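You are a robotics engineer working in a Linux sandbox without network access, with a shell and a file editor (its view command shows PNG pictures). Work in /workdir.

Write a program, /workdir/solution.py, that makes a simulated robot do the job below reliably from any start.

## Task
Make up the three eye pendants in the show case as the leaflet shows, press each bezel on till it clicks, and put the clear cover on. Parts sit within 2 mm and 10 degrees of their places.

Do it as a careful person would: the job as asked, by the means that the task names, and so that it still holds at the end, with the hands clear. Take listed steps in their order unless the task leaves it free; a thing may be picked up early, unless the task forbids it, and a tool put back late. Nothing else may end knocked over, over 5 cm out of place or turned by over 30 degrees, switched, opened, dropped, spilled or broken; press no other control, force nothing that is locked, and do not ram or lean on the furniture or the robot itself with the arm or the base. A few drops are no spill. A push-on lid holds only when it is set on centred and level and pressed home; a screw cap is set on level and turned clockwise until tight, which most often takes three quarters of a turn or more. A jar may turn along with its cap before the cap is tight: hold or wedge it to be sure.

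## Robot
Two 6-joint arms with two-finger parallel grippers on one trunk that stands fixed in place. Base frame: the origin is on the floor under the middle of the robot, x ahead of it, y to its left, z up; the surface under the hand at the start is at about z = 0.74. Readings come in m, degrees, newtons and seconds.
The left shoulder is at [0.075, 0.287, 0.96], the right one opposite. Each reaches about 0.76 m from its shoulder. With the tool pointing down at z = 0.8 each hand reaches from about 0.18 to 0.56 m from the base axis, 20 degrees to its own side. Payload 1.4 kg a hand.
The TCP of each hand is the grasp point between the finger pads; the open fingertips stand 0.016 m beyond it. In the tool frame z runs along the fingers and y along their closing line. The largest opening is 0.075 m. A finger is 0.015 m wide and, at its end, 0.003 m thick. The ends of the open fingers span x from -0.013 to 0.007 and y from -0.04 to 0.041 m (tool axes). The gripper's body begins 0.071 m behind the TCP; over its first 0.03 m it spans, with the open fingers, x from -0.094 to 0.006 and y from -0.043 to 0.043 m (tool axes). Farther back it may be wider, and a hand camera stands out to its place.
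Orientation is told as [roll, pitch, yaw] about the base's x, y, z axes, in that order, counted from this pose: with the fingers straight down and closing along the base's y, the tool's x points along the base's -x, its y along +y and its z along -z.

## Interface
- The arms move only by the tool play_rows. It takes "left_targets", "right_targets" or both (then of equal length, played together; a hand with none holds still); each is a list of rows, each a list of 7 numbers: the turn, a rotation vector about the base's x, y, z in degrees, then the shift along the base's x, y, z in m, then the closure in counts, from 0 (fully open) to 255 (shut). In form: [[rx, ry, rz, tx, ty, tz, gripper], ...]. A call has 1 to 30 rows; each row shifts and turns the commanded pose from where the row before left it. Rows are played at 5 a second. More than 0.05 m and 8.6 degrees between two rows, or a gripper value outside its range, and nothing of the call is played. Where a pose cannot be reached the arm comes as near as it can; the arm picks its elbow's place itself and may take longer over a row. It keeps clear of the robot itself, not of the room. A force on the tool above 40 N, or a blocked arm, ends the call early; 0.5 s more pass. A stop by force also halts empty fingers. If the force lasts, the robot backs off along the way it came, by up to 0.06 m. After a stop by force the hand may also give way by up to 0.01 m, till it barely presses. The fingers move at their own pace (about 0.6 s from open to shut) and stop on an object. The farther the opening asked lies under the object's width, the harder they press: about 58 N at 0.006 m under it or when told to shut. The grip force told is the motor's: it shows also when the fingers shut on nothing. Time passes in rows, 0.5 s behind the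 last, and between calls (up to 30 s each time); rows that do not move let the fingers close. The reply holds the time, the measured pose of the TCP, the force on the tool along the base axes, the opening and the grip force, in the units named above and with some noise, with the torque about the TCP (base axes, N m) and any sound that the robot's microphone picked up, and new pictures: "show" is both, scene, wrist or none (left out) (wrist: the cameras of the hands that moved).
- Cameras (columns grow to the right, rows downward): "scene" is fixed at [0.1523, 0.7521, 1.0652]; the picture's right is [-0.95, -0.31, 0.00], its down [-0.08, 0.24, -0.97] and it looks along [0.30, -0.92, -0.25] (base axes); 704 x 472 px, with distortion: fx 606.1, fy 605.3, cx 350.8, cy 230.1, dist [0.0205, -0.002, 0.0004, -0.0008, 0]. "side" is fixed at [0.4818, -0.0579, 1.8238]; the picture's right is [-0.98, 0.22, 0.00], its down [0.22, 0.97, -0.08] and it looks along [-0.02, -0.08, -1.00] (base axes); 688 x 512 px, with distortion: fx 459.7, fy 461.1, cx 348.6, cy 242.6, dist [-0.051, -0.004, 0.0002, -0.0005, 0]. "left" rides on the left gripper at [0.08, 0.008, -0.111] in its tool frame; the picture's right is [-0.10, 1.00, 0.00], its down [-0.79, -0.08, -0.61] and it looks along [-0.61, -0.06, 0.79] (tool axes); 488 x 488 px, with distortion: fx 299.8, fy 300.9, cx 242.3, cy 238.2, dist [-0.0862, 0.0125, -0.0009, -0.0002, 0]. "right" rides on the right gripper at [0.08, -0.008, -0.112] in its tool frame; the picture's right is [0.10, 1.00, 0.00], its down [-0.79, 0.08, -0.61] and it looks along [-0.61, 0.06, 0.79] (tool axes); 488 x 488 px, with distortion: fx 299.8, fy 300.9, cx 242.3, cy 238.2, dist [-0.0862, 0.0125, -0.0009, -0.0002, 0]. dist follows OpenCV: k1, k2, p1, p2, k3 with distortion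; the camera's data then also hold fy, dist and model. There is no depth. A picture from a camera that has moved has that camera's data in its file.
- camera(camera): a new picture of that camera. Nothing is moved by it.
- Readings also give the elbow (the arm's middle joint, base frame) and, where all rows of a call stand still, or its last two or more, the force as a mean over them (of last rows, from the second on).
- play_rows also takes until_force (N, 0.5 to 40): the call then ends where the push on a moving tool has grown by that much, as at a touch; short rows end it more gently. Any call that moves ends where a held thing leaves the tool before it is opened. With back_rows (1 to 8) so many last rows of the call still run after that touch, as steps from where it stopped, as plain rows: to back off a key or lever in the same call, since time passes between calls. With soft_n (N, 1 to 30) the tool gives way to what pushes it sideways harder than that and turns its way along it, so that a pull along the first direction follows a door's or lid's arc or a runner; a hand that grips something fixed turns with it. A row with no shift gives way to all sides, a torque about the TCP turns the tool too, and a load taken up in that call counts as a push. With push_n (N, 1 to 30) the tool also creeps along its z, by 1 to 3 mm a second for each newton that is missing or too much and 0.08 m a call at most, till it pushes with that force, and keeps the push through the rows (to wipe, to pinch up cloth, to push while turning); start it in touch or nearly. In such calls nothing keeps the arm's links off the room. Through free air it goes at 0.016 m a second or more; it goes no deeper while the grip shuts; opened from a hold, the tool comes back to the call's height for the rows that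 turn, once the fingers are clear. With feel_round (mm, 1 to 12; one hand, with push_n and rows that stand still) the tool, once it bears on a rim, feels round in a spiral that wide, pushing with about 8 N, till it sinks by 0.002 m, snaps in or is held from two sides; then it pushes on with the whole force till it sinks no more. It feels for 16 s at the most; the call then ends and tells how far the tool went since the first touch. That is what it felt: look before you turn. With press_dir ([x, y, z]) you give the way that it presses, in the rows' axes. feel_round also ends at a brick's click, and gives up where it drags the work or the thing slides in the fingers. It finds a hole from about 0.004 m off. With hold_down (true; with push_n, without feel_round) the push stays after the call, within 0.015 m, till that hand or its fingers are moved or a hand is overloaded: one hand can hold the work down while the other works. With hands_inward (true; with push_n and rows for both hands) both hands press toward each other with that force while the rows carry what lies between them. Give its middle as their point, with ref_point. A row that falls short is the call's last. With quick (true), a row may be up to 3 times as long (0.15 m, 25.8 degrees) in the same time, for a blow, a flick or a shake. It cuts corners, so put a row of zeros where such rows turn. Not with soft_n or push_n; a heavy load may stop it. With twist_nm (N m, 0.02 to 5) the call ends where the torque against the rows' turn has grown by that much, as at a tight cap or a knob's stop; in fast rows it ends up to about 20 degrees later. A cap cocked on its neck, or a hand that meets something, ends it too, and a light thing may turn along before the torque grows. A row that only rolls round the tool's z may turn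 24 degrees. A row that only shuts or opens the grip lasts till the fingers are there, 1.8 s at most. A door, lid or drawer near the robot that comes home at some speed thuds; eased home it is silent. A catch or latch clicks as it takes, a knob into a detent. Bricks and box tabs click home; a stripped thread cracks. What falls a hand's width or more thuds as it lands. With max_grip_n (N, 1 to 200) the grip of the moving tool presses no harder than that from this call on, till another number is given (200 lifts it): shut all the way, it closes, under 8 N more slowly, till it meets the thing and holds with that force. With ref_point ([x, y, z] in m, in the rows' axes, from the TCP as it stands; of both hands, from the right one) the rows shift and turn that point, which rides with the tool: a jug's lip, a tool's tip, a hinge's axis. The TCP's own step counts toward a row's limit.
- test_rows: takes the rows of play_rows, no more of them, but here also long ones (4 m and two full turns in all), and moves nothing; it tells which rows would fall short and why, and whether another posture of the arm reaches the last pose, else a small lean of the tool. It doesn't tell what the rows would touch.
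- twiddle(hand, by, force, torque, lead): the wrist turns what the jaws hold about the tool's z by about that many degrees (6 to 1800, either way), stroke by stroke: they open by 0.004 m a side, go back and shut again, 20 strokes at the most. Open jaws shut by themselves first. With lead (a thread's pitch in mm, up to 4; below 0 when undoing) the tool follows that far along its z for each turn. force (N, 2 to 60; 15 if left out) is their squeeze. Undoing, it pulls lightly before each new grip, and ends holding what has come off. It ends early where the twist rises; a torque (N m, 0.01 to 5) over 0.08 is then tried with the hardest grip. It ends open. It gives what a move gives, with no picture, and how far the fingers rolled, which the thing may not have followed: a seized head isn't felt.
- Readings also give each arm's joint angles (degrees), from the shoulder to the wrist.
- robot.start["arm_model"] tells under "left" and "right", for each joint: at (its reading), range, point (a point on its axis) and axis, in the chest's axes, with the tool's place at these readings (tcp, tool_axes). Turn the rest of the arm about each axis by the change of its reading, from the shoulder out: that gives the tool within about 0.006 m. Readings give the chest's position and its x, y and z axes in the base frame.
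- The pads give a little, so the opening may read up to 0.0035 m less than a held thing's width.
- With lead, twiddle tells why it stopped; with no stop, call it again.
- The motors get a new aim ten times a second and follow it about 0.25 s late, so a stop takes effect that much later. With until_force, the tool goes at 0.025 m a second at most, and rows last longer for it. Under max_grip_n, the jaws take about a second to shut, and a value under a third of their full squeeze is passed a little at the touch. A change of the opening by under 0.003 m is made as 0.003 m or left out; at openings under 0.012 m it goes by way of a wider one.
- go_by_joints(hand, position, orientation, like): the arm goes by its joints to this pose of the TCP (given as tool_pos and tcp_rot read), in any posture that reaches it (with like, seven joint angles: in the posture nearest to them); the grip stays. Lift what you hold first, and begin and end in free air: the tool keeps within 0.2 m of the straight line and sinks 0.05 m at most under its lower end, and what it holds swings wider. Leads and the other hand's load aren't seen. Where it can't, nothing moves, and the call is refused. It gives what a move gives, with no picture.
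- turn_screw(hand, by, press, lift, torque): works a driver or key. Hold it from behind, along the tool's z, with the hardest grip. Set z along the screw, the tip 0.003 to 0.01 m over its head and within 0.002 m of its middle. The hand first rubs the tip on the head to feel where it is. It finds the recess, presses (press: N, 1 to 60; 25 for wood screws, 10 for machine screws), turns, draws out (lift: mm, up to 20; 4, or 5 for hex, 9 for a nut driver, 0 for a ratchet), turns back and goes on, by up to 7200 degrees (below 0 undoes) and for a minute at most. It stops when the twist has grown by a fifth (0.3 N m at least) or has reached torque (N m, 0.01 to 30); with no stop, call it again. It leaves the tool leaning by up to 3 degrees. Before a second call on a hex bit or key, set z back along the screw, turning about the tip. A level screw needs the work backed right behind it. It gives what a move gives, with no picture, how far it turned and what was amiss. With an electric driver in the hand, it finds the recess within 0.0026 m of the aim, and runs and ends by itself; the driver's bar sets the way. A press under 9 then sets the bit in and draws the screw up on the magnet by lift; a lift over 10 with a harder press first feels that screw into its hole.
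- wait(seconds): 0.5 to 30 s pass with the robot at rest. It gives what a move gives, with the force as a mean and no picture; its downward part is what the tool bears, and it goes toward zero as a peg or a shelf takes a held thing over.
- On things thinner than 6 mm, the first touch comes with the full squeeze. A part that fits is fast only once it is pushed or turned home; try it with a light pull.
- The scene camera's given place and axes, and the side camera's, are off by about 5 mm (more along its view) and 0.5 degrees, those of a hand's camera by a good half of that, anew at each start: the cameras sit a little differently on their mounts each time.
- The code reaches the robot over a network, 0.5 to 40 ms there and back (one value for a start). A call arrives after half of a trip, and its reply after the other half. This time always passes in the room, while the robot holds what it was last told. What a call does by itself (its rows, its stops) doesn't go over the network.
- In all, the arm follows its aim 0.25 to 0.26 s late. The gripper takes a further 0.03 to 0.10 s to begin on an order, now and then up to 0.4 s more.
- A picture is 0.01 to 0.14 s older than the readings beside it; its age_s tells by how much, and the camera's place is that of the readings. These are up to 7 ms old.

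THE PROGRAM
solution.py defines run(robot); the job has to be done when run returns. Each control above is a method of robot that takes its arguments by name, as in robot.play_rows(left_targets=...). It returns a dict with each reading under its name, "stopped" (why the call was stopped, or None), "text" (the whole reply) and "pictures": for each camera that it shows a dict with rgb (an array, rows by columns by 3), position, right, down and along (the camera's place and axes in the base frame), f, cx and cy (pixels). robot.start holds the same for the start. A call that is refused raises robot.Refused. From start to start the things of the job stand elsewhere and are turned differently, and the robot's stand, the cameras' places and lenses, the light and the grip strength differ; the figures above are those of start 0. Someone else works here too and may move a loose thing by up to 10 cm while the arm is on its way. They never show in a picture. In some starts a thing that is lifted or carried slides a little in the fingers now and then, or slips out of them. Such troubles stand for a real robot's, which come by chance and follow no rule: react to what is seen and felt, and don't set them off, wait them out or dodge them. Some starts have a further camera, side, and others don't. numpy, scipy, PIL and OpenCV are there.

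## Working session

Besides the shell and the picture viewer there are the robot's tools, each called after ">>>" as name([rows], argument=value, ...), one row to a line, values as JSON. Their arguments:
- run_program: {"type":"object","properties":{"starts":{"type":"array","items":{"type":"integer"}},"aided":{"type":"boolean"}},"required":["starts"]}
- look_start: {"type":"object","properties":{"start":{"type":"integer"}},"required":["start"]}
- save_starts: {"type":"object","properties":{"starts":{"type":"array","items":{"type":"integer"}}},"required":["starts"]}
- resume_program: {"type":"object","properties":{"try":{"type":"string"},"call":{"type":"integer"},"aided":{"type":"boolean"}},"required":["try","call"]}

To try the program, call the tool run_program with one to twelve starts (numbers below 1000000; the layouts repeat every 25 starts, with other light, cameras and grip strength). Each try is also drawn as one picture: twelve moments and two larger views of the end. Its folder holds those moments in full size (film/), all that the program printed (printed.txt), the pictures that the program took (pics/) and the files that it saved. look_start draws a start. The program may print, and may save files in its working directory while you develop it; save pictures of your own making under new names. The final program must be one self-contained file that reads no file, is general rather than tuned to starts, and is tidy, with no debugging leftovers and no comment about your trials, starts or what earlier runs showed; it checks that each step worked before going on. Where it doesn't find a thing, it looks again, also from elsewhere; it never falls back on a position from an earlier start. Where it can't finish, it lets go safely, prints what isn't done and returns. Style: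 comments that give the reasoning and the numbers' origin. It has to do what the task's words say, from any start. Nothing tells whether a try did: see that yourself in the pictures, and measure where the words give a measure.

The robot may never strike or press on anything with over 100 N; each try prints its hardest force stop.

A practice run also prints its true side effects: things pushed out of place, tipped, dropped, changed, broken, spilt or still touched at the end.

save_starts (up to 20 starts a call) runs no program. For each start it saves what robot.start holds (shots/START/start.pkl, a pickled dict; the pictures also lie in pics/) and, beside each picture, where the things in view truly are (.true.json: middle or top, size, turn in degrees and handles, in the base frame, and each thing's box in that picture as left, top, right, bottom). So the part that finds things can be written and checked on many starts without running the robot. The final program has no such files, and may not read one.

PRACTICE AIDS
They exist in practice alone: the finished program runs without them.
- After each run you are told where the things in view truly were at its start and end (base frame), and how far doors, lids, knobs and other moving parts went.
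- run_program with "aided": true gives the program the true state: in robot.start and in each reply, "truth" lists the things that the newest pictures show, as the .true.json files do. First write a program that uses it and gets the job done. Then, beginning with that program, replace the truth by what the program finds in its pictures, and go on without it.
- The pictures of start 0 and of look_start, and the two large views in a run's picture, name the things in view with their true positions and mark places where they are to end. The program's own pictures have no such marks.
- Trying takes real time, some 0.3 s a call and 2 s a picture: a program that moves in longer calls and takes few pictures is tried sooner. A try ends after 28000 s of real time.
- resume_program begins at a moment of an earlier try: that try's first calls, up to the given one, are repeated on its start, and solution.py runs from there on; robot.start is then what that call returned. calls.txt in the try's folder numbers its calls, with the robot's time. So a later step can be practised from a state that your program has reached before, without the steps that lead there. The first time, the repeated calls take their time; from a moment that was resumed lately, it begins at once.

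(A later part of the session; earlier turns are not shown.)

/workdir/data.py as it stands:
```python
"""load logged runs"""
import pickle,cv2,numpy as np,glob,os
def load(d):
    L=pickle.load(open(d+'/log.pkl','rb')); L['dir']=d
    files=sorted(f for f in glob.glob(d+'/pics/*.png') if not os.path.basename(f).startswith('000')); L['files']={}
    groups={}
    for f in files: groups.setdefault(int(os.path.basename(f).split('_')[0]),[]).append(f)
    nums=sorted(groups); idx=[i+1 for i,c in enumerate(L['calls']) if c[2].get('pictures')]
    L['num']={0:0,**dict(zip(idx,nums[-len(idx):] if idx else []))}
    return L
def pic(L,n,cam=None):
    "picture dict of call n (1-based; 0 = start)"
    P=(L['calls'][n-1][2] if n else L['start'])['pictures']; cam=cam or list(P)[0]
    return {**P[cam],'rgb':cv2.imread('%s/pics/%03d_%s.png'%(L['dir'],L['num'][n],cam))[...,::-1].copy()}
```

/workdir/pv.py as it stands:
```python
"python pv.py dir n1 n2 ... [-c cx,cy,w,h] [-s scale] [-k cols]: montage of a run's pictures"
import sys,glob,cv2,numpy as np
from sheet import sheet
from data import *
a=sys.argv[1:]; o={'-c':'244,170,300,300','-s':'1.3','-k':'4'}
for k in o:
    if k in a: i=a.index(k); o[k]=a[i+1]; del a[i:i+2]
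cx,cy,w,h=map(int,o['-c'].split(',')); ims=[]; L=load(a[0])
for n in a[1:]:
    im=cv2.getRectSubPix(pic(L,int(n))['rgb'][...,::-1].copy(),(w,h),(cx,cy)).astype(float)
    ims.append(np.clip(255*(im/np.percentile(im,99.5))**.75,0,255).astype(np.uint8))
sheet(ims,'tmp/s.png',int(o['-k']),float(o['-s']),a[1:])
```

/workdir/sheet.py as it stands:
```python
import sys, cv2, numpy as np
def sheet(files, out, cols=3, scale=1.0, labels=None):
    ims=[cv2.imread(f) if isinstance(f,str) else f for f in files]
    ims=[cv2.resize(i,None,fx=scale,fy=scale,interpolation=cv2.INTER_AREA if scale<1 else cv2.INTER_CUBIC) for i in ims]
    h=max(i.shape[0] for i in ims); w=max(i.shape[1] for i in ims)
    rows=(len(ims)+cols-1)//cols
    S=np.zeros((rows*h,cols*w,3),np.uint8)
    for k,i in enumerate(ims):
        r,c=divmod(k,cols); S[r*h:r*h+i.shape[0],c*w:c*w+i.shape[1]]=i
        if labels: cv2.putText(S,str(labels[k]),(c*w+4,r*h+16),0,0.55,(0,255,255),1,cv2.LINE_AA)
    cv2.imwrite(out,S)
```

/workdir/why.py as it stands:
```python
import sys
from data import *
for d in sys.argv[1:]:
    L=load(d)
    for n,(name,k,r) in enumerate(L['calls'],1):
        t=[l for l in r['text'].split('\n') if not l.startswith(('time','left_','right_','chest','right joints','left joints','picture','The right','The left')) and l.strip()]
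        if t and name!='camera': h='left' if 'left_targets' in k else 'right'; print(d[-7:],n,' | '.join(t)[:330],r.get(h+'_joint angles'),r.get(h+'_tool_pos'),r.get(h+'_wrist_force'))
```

>>> run_program(starts=[23,48,15], aided=true)

```text
start 23: the program crashed; ended at 81 s after 55 calls; force stops 0; side effects: none; picture: runs/015_start23/film.png
truly, at the start (base frame, m): show case middle [0.556, -0.166, 0.755], turned -85.0 degrees; locket back middle [0.6, -0.461, 0.744], turned -101.0 degrees; locket eye middle [0.422, 0.029, 0.746], turned -88.0 degrees; locket back middle [0.395, -0.55, 0.744], turned -69.0 degrees; locket eye middle [0.453, 0.172, 0.746], turned 44.0 degrees; locket back middle [0.396, -0.342, 0.744], turned -72.0 degrees; locket eye middle [0.497, -0.027, 0.76], turned -177.0 degrees; case cover middle [0.667, 0.139, 0.766], turned -103.0 degrees; snap bezel middle [0.671, -0.266, 0.745], turned 125.0 degrees; snap bezel middle [0.498, -0.313, 0.745], turned -84.0 degrees; snap bezel middle [0.426, -0.113, 0.745], turned 179.0 degrees; drying board middle [0.508, 0.038, 0.747], turned -89.0 degrees; clay horn middle [0.5, 0.28, 0.76], turned -90.0 degrees; clay horn middle [0.558, 0.28, 0.76], turned -90.0 degrees; clay horn middle [0.616, 0.28, 0.76], turned -90.0 degrees; dragon eye middle [0.5, 0.405, 0.75], turned -65.0 degrees
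truly, at the end (base frame, m): show case middle [0.556, -0.166, 0.755], turned -85.0 degrees; locket back middle [0.553, -0.11, 0.77], turned -91.0 degrees; locket eye middle [0.422, 0.029, 0.746], turned -88.0 degrees; locket back middle [0.557, -0.165, 0.77], turned -84.0 degrees; locket eye middle [0.453, 0.172, 0.746], turned 44.0 degrees; locket back middle [0.396, -0.342, 0.744], turned -72.0 degrees; locket eye middle [0.497, -0.027, 0.76], turned -177.0 degrees; case cover middle [0.667, 0.139, 0.766], turned -103.0 degrees; snap bezel middle [0.671, -0.266, 0.745], turned 125.0 degrees; snap bezel middle [0.498, -0.313, 0.745], turned -84.0 degrees; snap bezel middle [0.426, -0.113, 0.745], turned 179.0 degrees; drying board middle [0.508, 0.038, 0.747], turned -89.0 degrees; dragon eye middle [0.5, 0.405, 0.75], turned -65.0 degrees; clay horn middle [0.5, 0.28, 0.76], turned -90.0 degrees; leaflet middle [0.838, -0.288, 0.873], turned -91.0 degrees; clay horn middle [0.558, 0.28, 0.76], turned -90.0 degrees
Traceback (most recent call last):
  File "solution.py", line 871, in run
    try: _run(ROBOT)
         ~~~~^^^^^^^
  File "solution.py", line 824, in run
    e,tilt=check('DROP')
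           ~~~~~^^^^^^^^
  File "solution.py", line 818, in check
    a.follow([a.raised(a.q,h) for h in(.01,.025,.05)]); v=look(a); dbg(stage='check',part=part.name)
    ~~~~~~~~^^^^^^^^^^^^^^^^^^^^^^^^^^^^^^^^^^^^^^^^^^
  File "solution.py", line 210, in follow
    self.play([*aims, aims[-1], path[-1] + self.sag])
    ~~~~~~~~~^^^^^^^^^^^^^^^^^^^^^^^^^^^^^^^^^^^^^^^^
  File "solution.py", line 203, in play
    raise Trouble(f"the {self.name} arm was stopped: {reply['stopped'] or 'out of reach'}")
<run_path>.Trouble: the right arm was stopped: stopped in row 3 (right hand): the held thing left the tool; the commanded pose is now the measured one

start 48: the program crashed; ended at 318 s after 241 calls; force stops 1, the hardest at 46 N; side effects: pendant bezel silver is still touched; picture: runs/015_start48/film.png
truly, at the start (base frame, m): show case middle [0.556, -0.166, 0.755], turned -85.0 degrees; locket back middle [0.6, -0.461, 0.744], turned -101.0 degrees; locket eye middle [0.422, 0.029, 0.746], turned -88.0 degrees; locket back middle [0.395, -0.55, 0.744], turned -69.0 degrees; locket eye middle [0.453, 0.172, 0.746], turned 44.0 degrees; locket back middle [0.396, -0.342, 0.744], turned -72.0 degrees; locket eye middle [0.497, -0.027, 0.76], turned -177.0 degrees; case cover middle [0.667, 0.139, 0.766], turned -103.0 degrees; snap bezel middle [0.671, -0.266, 0.745], turned 125.0 degrees; snap bezel middle [0.498, -0.313, 0.745], turned -84.0 degrees; snap bezel middle [0.426, -0.113, 0.745], turned 179.0 degrees; drying board middle [0.508, 0.038, 0.747], turned -89.0 degrees; clay horn middle [0.5, 0.28, 0.76], turned -90.0 degrees; clay horn middle [0.558, 0.28, 0.76], turned -90.0 degrees; clay horn middle [0.616, 0.28, 0.76],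 turned -90.0 degrees; dragon eye middle [0.5, 0.405, 0.75], turned -65.0 degrees
truly, at the end (base frame, m): show case middle [0.531, -0.183, 0.755], turned -85.0 degrees; locket back middle [0.528, -0.128, 0.77], turned -89.0 degrees; locket eye middle [0.524, -0.128, 0.778], turned -103.0 degrees; locket back middle [0.532, -0.184, 0.77], turned -85.0 degrees; locket eye middle [0.461, 0.182, 0.746], turned 55.0 degrees; locket back middle [0.537, -0.239, 0.77], turned -90.0 degrees; locket eye middle [0.497, -0.027, 0.76], turned -177.0 degrees; case cover middle [0.667, 0.139, 0.766], turned -103.0 degrees; snap bezel middle [0.524, -0.128, 0.776], turned 142.0 degrees; snap bezel middle [0.498, -0.313, 0.745], turned -84.0 degrees; snap bezel middle [0.426, -0.113, 0.745], turned 179.0 degrees; dragon eye middle [0.5, 0.405, 0.75], turned -65.0 degrees; clay horn middle [0.5, 0.28, 0.76], turned -90.0 degrees; leaflet middle [0.838, -0.288, 0.873], turned -91.0 degrees; drying board middle [0.508, 0.038, 0.747], turned -89.0 degrees; clay horn middle [0.558, 0.28, 0.76], turned -90.0 degrees
Traceback (most recent call last):
  File "solution.py", line 871, in run
    try: _run(ROBOT)
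         ~~~~^^^^^^^
  File "solution.py", line 793, in run
    a.grip(0,25); dbg(' gripped',tip(),a.opening*1e3,a.squeeze)
    ~~~~~~^^^^^^
  File "solution.py", line 265, in grip
    self.play([self.aim], **({"max_grip_n": force} if force else {}))
    ~~~~~~~~~^^^^^^^^^^^^^^^^^^^^^^^^^^^^^^^^^^^^^^^^^^^^^^^^^^^^^^^^
  File "solution.py", line 203, in play
    raise Trouble(f"the {self.name} arm was stopped: {reply['stopped'] or 'out of reach'}")
<run_path>.Trouble: the right arm was stopped: stopped in row 1 (right hand): the force on the tool passed its limit at 46 N (the readings are from after the stop); the commanded pose is now the measured one

start 15: the program crashed; ended at 76 s after 52 calls; force stops 0; side effects: none; picture: runs/015_start15/film.png
truly, at the start (base frame, m): show case middle [0.323, -0.07, 0.755], turned -3.0 degrees; locket back middle [0.531, -0.385, 0.744], turned 145.0 degrees; locket eye middle [0.526, -0.16, 0.746], turned -56.0 degrees; locket back middle [0.511, -0.058, 0.744], turned -94.0 degrees; locket eye middle [0.423, 0.254, 0.751], turned 148.0 degrees; locket back middle [0.432, -0.215, 0.744], turned 7.0 degrees; locket eye middle [0.388, 0.013, 0.746], turned -72.0 degrees; case cover middle [0.582, 0.177, 0.766], turned -108.0 degrees; snap bezel middle [0.626, -0.289, 0.745], turned 51.0 degrees; snap bezel middle [0.465, 0.074, 0.745], turned 152.0 degrees; snap bezel middle [0.621, -0.198, 0.745], turned -84.0 degrees; clay horn middle [0.45, 0.43, 0.76], turned -90.0 degrees; dragon eye middle [0.45, 0.555, 0.75], turned -65.0 degrees; clay horn middle [0.508, 0.43, 0.76], turned -90.0 degrees; drying board middle [0.435, 0.213, 0.747], turned -125.0 degrees; clay eyelid middle [0.533, 0.533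, 0.757], turned -94.0 degrees
truly, at the end (base frame, m): show case middle [0.318, -0.07, 0.755], turned -4.0 degrees; locket back middle [0.473, -0.421, 0.744], turned 145.0 degrees; locket eye middle [0.526, -0.16, 0.746], turned -56.0 degrees; locket back middle [0.318, -0.069, 0.77], turned -5.0 degrees; locket eye middle [0.423, 0.254, 0.751], turned 148.0 degrees; locket back middle [0.432, -0.215, 0.744], turned 7.0 degrees; locket eye middle [0.388, 0.013, 0.746], turned -72.0 degrees; case cover middle [0.582, 0.177, 0.766], turned -108.0 degrees; snap bezel middle [0.626, -0.289, 0.745], turned 51.0 degrees; snap bezel middle [0.465, 0.074, 0.745], turned 152.0 degrees; snap bezel middle [0.621, -0.198, 0.745], turned -84.0 degrees; clay horn middle [0.45, 0.43, 0.76], turned -90.0 degrees; drying board middle [0.435, 0.213, 0.747], turned -125.0 degrees; clay horn middle [0.508, 0.43, 0.76], turned -90.0 degrees; dragon eye middle [0.45, 0.555, 0.75], turned -65.0 degrees; clay horn middle [0.566, 0.43, 0.76], turned -90.0 degrees
Traceback (most recent call last):
  File "solution.py", line 871, in run
    try: _run(ROBOT)
         ~~~~^^^^^^^
  File "solution.py", line 824, in run
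    e,tilt=check('DROP')
           ~~~~~^^^^^^^^
  File "solution.py", line 818, in check
    a.follow([a.raised(a.q,h) for h in(.01,.025,.05)]); v=look(a); dbg(stage='check',part=part.name)
    ~~~~~~~~^^^^^^^^^^^^^^^^^^^^^^^^^^^^^^^^^^^^^^^^^^
  File "solution.py", line 210, in follow
    self.play([*aims, aims[-1], path[-1] + self.sag])
    ~~~~~~~~~^^^^^^^^^^^^^^^^^^^^^^^^^^^^^^^^^^^^^^^^
  File "solution.py", line 203, in play
    raise Trouble(f"the {self.name} arm was stopped: {reply['stopped'] or 'out of reach'}")
<run_path>.Trouble: the right arm was stopped: stopped in row 2 (right hand): the held thing left the tool; the commanded pose is now the measured one
```

```bash
cd /workdir
python why.py runs/015_* | cut -c1-330| tail -12; for n in 48; do cut -c1-200 runs/015_start$n/out.txt | grep -v " aim\|eased\|lug\|psi\|opened" | sed 's/case \[.*\] -*[0-9.]* \[/[/'; done; tail -12 runs/015_start15/out.txt;  tail -6 runs/015_start23/out.txt
```

```text
start48 226 stops so far: 2 [21.0, 53.2, 0.0, 52.8, 57.2, 89.8, -2.7] [0.5376, -0.119, 0.8658] [2.8, 1.0, 0.6]
start48 228 stops so far: 2 [20.8, 60.4, 0.0, 43.7, 59.8, 89.8, 0.3] [0.5517, -0.1125, 0.8464] [-2.9, -0.8, -0.8]
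start48 230 stops so far: 2 [-2.5, 60.1, 0.0, 41.0, 78.8, 90.0, 0.8] [0.5172, -0.3191, 0.8633] [-4.4, 0.3, -0.7]
start48 232 stops so far: 2 [-2.4, 60.0, 0.0, 40.8, 78.8, 90.1, 0.8] [0.5176, -0.3189, 0.864] [-1.3, 0.7, -0.4]
start48 233 stops so far: 2 [-1.1, 44.7, 0.0, 82.7, 43.8, 90.3, 0.7] [0.49, -0.3087, 0.8027] [-0.7, 0.1, -0.7]
start48 235 stops so far: 2 [-1.1, 49.5, 0.0, 81.2, 39.1, 90.2, 0.7] [0.5043, -0.3087, 0.7724] [-1.2, -0.1, 1.1]
start48 236 stops so far: 2 [-1.1, 49.6, 0.0, 81.0, 39.4, 90.4, 0.4] [0.5038, -0.309, 0.7723] [-2.4, 0.0, 3.3]
start48 237 stops so far: 2 [-1.0, 49.8, 0.0, 80.7, 39.5, 90.4, 0.4] [0.5052, -0.3087, 0.772] [-0.6, 0.0, 4.0]
start48 238 stops so far: 2 [-1.1, 49.9, 0.0, 80.7, 39.4, 90.3, 0.4] [0.5052, -0.3088, 0.7716] [-1.3, -1.3, 6.9]
start48 239 stops so far: 2 [-1.1, 50.0, 0.0, 80.6, 39.5, 90.3, 0.4] [0.505, -0.3092, 0.7717] [-3.4, 0.4, 8.2]
start48 240 stops so far: 2 [-1.2, 50.5, 0.0, 80.0, 40.0, 89.9, 0.4] [0.5049, -0.3089, 0.7702] [-5.7, -1.8, 15.0]
start48 241 stops so far: 3, the hardest at 46 N | stopped in row 1 (right hand): the force on the tool passed its limit at 46 N (the readings are from after the stop); the commanded pose is now the measured one [-0.5, 51.5, 0.0, 79.6, 39.0, 86.8, 1.5] [0.5086, -0.2933, 0.7642] [0.0, -1.2, 3.9]
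16 gold back 0.85 0.98 [-3.96 -0.75 -1.74]
16  plan 350.0 25.0 1.69
19  hover 0.86 0.9 [ 1.05 -1.61 -0.8 ]
21  sunk [0.73 0.93 0.78] [-0.1  1.4  1.3]
22  gripped [0.26 0.06 0.19] 37.8 21.6
24  in hand 0.77 0.97 [ 3.51  0.   17.17] [ 5.39  0.05 16.3 ] 37.8
24  offset [0. 0. 0.]
26  case 0.93 273 [ 0.32 -0.08 -0.14  0.35  2.21  2.03]
31  landed [-1.4   1.11 -1.57] [-1.4 -1.3  1.2]
37 DROP gold back [('back', [-59, 2, 33], 7, -5)]
41   on top [-0.62  0.53 -0.27] [ 1.  -0.1  1.7] d 3.0 dir -120.11 lean 15.0
42   drag 1 [ 3.01  0.93 -0.81] [2.1 2.  5.4]
43   drag 2 [ 7.88  0.59 -3.2 ] [-1.2  1.7  3.8]
51 NUDGE gold back [('back', [-55, 2, 30], 0, -4)]
53 silver back 0.74 0.83 [-13.96   3.1   -0.14]
53  plan 0.0 10.0 0.97
56  hover 0.92 0.96 [-4.41  1.07  0.35]
58  sunk [-1.25  1.3  -1.47] [-2.4  0.4  4. ]
59  gripped [-0.11 -0.33 -1.83] 37.8 23.8
61  in hand 0.48 0.68 [ 2.12  0.   16.66] [ 2.27  0.32 16.64] 37.8
61  offset [ 0. -0.  0.]
63  case 0.85 277 [ 0.45  0.25 -0.07  2.01 -2.15 -1.98]
69  landed [-1.47  1.37  0.32] [-1.4  0.6  2.9]
75 DROP silver back [('back', [-55, 2, 30], 0, -4), ('back', [0, 2, 30], 0, -2)]
77 black back 0.87 0.96 [ 7.92  9.55 -0.72]
77  plan 10.0 10.0 0.37
80  hover 0.92 0.96 [12.67 11.86 -0.84]
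82  sunk [-0.55 -1.1  -1.22] [-0.5  0.9  4.4]
83  gripped [-0.07 -1.81 -1.41] 37.8 22.8
85  in hand 0.78 0.95 [ 1.85  0.   16.69] [ 2.78  0.1  16.54] 37.8
85  offset [0. 0. 0.]
87  case 0.74 283 [ 0.23 -0.51 -0.11  1.23 -1.74 -1.94]
91  landed [-0.23  0.12 -0.25] [ 0.5 -0.4  2.4]
97 DROP black back [('back', [-55, 2, 30], 0, -4), ('back', [0, 2, 30], 0, -2), ('back', [54, 1, 33], 7, -4)]
101   on top [-0.41 -1.34 -1.09] [-1.6  0.5 -0.4] d 2.51 dir -87.41 lean 10.0
102   drag 1 [ 4.13 -1.87 -2.29] [0.2 0.7 1.3]
103   drag 2 [ 6.27 -2.17 -2.82] [0.3 1.4 2.5]
111 NUDGE black back [('back', [-55, 2, 30], 0, -4), ('back', [0, 2, 30], 0, -2), ('back', [57, 1, 30], 0, -5)]
113 green eye 0.23 0.29 [12.56 16.81  0.08]
113  plan 45.0 15.0 0.5
116  hover 0.25 0.29 [14.57 25.24  0.12]
118  sunk [0.85 0.57 2.63] [-2.1 -2.4  5. ]
119  gripped [ 1.8  -0.72  2.17] 28.2 20.5
121  in hand 0.14 0.05 [ 3.24  0.   16.73] [-4.14  0.65 18.79] 28.2
121  offset [-0.93  1.18  0.  ]
123  case 0.77 266 [ 1.31 -0.12  0.05 -1.28  3.5   0.42]
127  landed [-0.48  1.5   1.88] [-1.5  0.   1.4]
133 DROP green eye [('back', [-55, 2, 30], 0, -4), (' eye', [-56, 0, 40], 7, -21), ('back', [0, 2, 30], 0, -2), ('back', [57, 1, 30], 0, -5)]
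137   on top [ 1.07 -0.48 -0.67] [-0.4  0.   1.7] d 2.91 dir 161.77 lean 15.0
138   drag 1 [ 1.01 -1.32 -0.76] [ 0.1 -0.8  5.9]
139   drag 2 [ 1.33 -1.82 -0.7 ] [ 3.9 -0.7  8. ]
140   drag 3 [ 1.72 -2.03 -0.53] [ 4.3 -0.6  8.4]
141   drag 4 [ 2.2  -2.17 -0.49] [ 3.1 -1.   8.1]
149 NUDGE green eye [('back', [-55, 2, 30], 0, -4), (' eye', [-55, -3, 38], 0, -21), ('back', [0, 2, 30], 0, -2), ('back', [57, 1, 30], 0, -5)]
151 blue eye 0.2 0.25 [20.82 19.71  0.46]
151  plan 50.0 35.0 3.01
154  hover 0.26 0.24 [20.97 21.22  0.34]
156  sunk [1.57 2.61 7.27] [-3.4 -3.2  4.1]
157  gripped [5.   3.57 9.07] 0.0 46.2
159  in hand 0.03 0.11 [ 9.01  0.   13.78] [ 2.7   0.07 18.41] 0.0
159  offset [-0.  0.  0.]
161  case None None [0. 0. 0. 0. 0. 0.]
167  landed [ 0.21 -0.45 -1.27] [-1.1 -0.7  2.5]
173 DROP blue eye [('back', [-56, 1, 30], 0, -5), (' eye', [-57, -4, 38], 0, -21), ('back', [0, 1, 30], 0, 0), ('back', [56, 1, 30], 0, -5)]
173 skip orange eye
175 gold bezel 0.86 0.89 [10.29  5.15 -1.69]
175  plan 5.0 35.0 3.34
178  hover 0.82 0.93 [13.15  5.2  -1.47]
182  sunk [ 2.42 -2.2   1.99] [-0.3  0.5  3.7]
183  gripped [ 2.58 -4.14  1.31] 39.4 22.1
185  in hand 0.63 0.56 [ 6.    0.   15.96] [ 9.14  0.23 13.81] 39.4
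185  offset [ 0. -0.  0.]
187  case None None [0. 0. 0. 0. 0. 0.]
191  landed [ 3.84 -1.53  6.8 ] [-3.2 -1.8  3.8]
193      wind 25.26
193  pressed 3 [ 3.87 -1.53  6.41] [-2.6 -1.4  6.5] False
194      wind 46.09
194  pressed 8 [ 3.82 -1.38  4.83] [-0.9 -0.6  8.1] False
195      wind 62.58
195  pressed 12 [ 3.79 -1.4   2.03] [-3.  -0.5 13.6] False
196      wind 79.47
196  pressed 16 [ 4.51 -0.8  -1.95] [-5.7 -2.6 19. ] False
197      wind 99.08
197  pressed 20 [ 4.45 -0.77 -2.81] [-7.1 -3.1 24.2] False
198      wind 111.69
198  pressed 24 [ 2.41 -0.46 -8.18] [-8.7 -2.5 28.6] False
199      wind 130.47
199  pressed 28 [ 1.72 -0.38 -9.47] [-11.8  -3.7  32.3] False
200 STOP opped in row 3 (right hand): the arm was blocked (hand on something outside); the commanded pose is now the measured one
200      wind 18.28
200  pressed 32 [7.86 0.6  0.24] [ 0.3 -0.3  2.8] False
202  relaxed [8.62 0.22 1.24] [-2.2 -1.1 -0.1]
207 DROP gold bezel [('back', [-56, 3, 30], 0, -5), (' eye', [-56, -2, 38], 0, -18), ('back', [0, 1, 30], 0, 0), ('back', [56, 1, 30], 0, -5), ('ezel', [-56, -2, 37],
213   on top [ 0.44 -0.52  0.65] [-2.2 -1.4  3.1] 15.0
214      wind 24.52
214   press 3 [ 0.63 -0.81  0.37] [-0.8 -0.9  4.6] False
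215      wind 40.51
215   press 8 [ 0.72 -0.61 -0.8 ] [-0.1 -0.5  7.8] False
216      wind 53.7
216   press 12 [ 0.51 -0.77 -1.83] [-1.7 -0.2 13.7] False
217      wind 65.9
217   press 16 [-0.16 -1.4  -3.71] [-5.2 -1.8 17.3] False
218      wind 79.94
218   press 20 [-0.29 -1.59 -4.47] [-5.5 -1.8 22.3] False
219      wind 93.06
219   press 24 [-0.52 -1.6  -5.06] [-5.1 -1.1 25.5] False
220      wind 104.23
220   press 28 [-1.65 -1.56 -7.21] [-3.9 -1.3 29.8] False
221 STOP opped in row 3 (right hand): the arm was blocked (hand on something outside); the commanded pose is now the measured one
221      wind 25.64
221   press 32 [ 0.16 -1.63 -1.07] [0.6 1.  5.1] False
229 PRESS gold bezel [('back', [-56, 3, 30], 0, -5), (' eye', [-56, -1, 38], 0, -18), ('back', [0, 2, 30], 0, 0), ('back', [56, 1, 30], 0, -5), ('ezel', [-56, -2, 36]
231 silver bezel 0.82 0.83 [ 5.35 10.49 -3.  ]
231  plan 0.0 10.0 0.38
234  hover 0.95 1.0 [13.78 11.77 -2.45]
240  sunk [ 4.96  3.34 15.27] [-5.7 -1.8 15. ]
241 cpu 3.65
41  sunk [-1.95 -0.12 -1.68] [-2.5 -1.4  1.9]
42  gripped [-2.22 -0.83 -1.77] 37.7 22.4
44  lug 0.38 1.5
44  in hand 0.44 0.71 [ 0.52  0.   17.43] [-1.64 -0.   17.99] 37.7
44  offset [ 0. -0.  0.]
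46  case 0.75 277 [ 0.29  0.06  0.02 -2.22  0.24  0.22]
46  psi 40.42 [ 38.98  21.89 115.43  31.54 -12.69 -39.59]
47   aim 0 [-1.01 -2.37  0.  ]
48   aim 1 [ 0.53 -0.37  0.01]
49  landed [-0.5  -0.37 -0.25] [ 0.  -2.6  3. ]
51  opened [-0.57  0.01 -0.93] 45.5
52 cpu 1.5
49   aim 2 [-2.44  1.31 -0.02]
50   aim 3 [-1.07  2.04 -0.02]
51   aim 4 [-0.96  1.04 -0.02]
52  landed [-1.33  1.37  0.21] [-1.7  0.1  3.6]
54  opened [-3.98  0.6  -0.63] 45.6
55 cpu 1.49
```

```bash
cd /workdir; sed -i "s/'right joints',/'right joints','stops so far',/" why.py; python why.py runs/015_start48 | cut -c1-260; python - <<'E'
import sys; sys.path.insert(0,'/workdir')
from dev import *
L=load('/workdir/runs/015_start48'); last=None
for n,c in enumerate(L['calls'],1):
    t=[(t['centre'],t['yaw']) for t in c[2].get('truth',[]) if t['name']=='show case']
    if t and t!=last: print(n,t); last=t
print(L['calls'][216][2].keys()); print(L['calls'][216][2]['text'][-500:])
print([t for t in L['calls'][228][2]['truth'] if 'bezel' in t['name']])
E
python pv.py runs/015_start48 185 192 201 205 207 222 227 229 -c 244,170,300,300
```

```text
start48 200 stopped in row 3 (right hand): the arm was blocked (hand on something outside); the commanded pose is now the measured one [20.5, 40.8, 0.0, 101.2, 1.3, 90.4, 2.0] [0.5275, -0.1251, 0.7852] [0.3, -0.3, 2.8]
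start48 217 heard: snap [20.5, 56.0, 0.0, 63.8, 47.0, 89.8, -2.9] [0.5229, -0.1286, 0.7942] [-5.2, -1.8, 17.3]
start48 221 stopped in row 3 (right hand): the arm was blocked (hand on something outside); the commanded pose is now the measured one [20.5, 56.3, 0.0, 62.5, 48.3, 90.0, -3.0] [0.5235, -0.1285, 0.7968] [0.6, 1.0, 5.1]
start48 241 stopped in row 1 (right hand): the force on the tool passed its limit at 46 N (the readings are from after the stop); the commanded pose is now the measured one [-0.5, 51.5, 0.0, 79.6, 39.0, 86.8, 1.5] [0.5086, -0.2933, 0.7642] [0.0, -1.2, 3.9]
1 [([0.556, -0.166, 0.755], -85.0)]
9 [([0.531, -0.184, 0.755], -85.0)]
241 [([0.531, -0.183, 0.755], -85.0)]
dict_keys(['stopped', 'text', 'time', 'left_tool_pos', 'left_tcp_rot', 'left_wrist_force', 'left_moment', 'left_gripper_width', 'left_grasp_force', 'left_joint angles', 'left_elbow', 'right_tool_pos', 'right_tcp_rot', 'right_wrist_force', 'right_moment', 'right_gripper_width', 'right_grasp_force', 'right_joint angles', 'right_elbow', "right joints allow a turn about the tool's z of", 'chest position', 'chest axes', 'heard', 'stops so far', 'truth', 'pictures'])
t_tool_pos: [0.5229, -0.1286, 0.7942]
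right_tcp_rot: [-0.5, -13.2, 23.5]
right_wrist_force: [-5.2, -1.8, 17.3]
right_moment: [-0.08, 0.03, -0.02]
right_gripper_width: 0.0304
right_grasp_force: 0.0
right_joint angles: [20.5, 56.0, 0.0, 63.8, 47.0, 89.8, -2.9]
right_elbow: [0.2838, -0.2159, 1.108]
right joints allow a turn about the tool's z of: [120.0, -110.0]
chest position: [-0.0003, 0.0001, 0.96]
chest axes: [[1.0, 0.0, 0.0004], [0.0, 1.0, 0.0], [-0.0004, 0.0, 1.0]]
heard: snap
stops so far: 1
[{'name': 'snap bezel', 'centre': [0.524, -0.128, 0.776], 'size': [0.041, 0.041, 0.009], 'yaw': 142.0, 'tilt': 0, 'foot_top_z': [0.771, 0.78]}, {'name': 'snap bezel', 'centre': [0.498, -0.313, 0.745], 'size': [0.041, 0.041, 0.009], 'yaw': -84.0, 'tilt': 0, 'foot_top_z': [0.74, 0.749]}, {'name': 'snap bezel', 'centre': [0.426, -0.113, 0.745], 'size': [0.041, 0.041, 0.009], 'yaw': 179.0, 'tilt': 0, 'foot_top_z': [0.74, 0.749]}]
```

View /workdir/tmp/s.png

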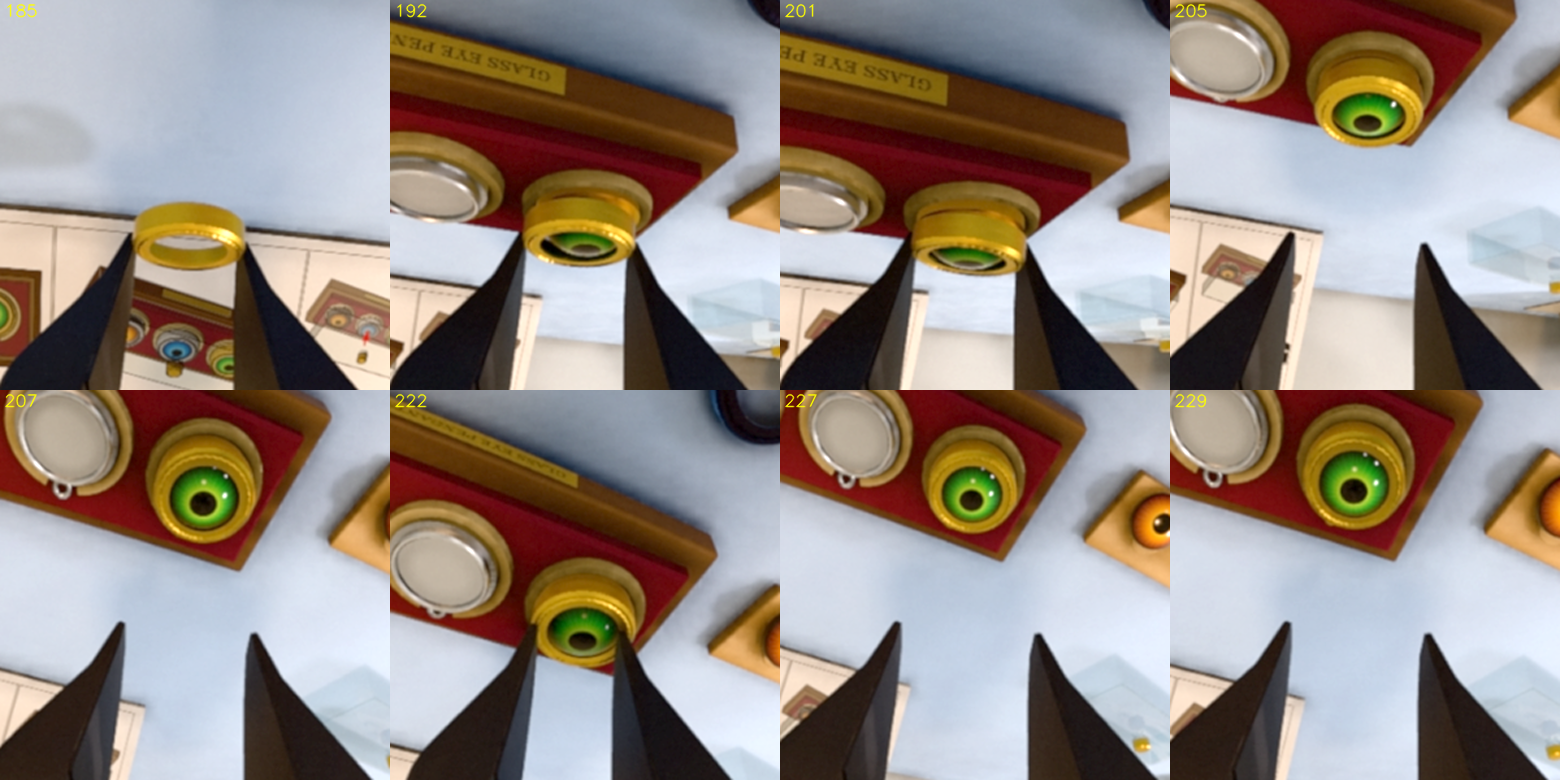

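```bash
cd /workdir && ls && wc -l src/*.py && cat build.py dev_log.py
```

```text
an1.py
an2.py
an3.py
an4.py
an5.py
an7.py
build.py
casebundle.py
casefit.py
casetool.py
data.py
dev.py
dev_log.py
e1.py
e10.py
e2.py
e3.py
e4.py
e5.py
e6.py
e7.py
e8.py
e9.py
explib.py
kin.py
mock.py
pics
pv.py
reach.py
runs
sheet.py
shots
solution.py
src
start0
t1.py
t10.py
t2.py
t3.py
t4.py
t5.py
t6.py
t7.py
t8.py
t9.py
tmp
vis.py
why.py
  124 src/a_base.py
  143 src/b_arm.py
  277 src/c_view.py
   93 src/d_case.py
   68 src/e_parts.py
  705 total
"""python build.py [final | extra.py ...]"""
import glob,sys,re
text=''.join(open(f).read().rstrip('\n')+'\n\n\n' for f in sorted(glob.glob('/workdir/src/[a-z]_*.py')))
if sys.argv[1:]==['final']:
    text=''.join(l for l in text.splitlines(True) if not l.rstrip().endswith('#DBG')).rstrip('\n')+'\n'
else:
    text+=''.join(open(f).read()+'\n' for f in sys.argv[1:])+open('/workdir/dev_log.py').read()
compile(text,'solution.py','exec'); open('/workdir/solution.py','w').write(text)


# ---- development only
import pickle, time
NOTES = []
class Logged:
    def __init__(s, robot):
        s.robot, s.start, s.Refused, s.calls = robot, robot.start, robot.Refused, []
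    def __getattr__(s, name):
        def call(**k):
            r = getattr(s.robot, name)(**k)
            s.calls.append((name, k, {**r, 'pictures': {c: {a: b for a, b in p.items() if a != 'rgb'} for c, p in r.get('pictures', {}).items()}}))
            return r
        return call
def dbg(*a, **k):
    NOTES.append((len(ROBOT.calls) if ROBOT else 0, a, k))
    if a:
        with np.printoptions(precision=2, suppress=True, linewidth=200):
            print(len(ROBOT.calls) if ROBOT else 0, *[round(float(x), 2) if isinstance(x, (float, np.floating)) else x for x in a], file=OUT, flush=True)
ROBOT = None
OUT = None
_run = run
def run(robot):
    global ROBOT, OUT
    ROBOT = Logged(robot); OUT = open('out.txt', 'w'); t = time.process_time()
    try: _run(ROBOT)
    finally:
        dbg('cpu', time.process_time() - t)
        pickle.dump(dict(start={**robot.start, 'pictures': {c: {a: b for a, b in p.items() if a != 'rgb'} for c, p in robot.start['pictures'].items()}}, calls=ROBOT.calls, notes=NOTES), open('log.pkl', 'wb'))
```

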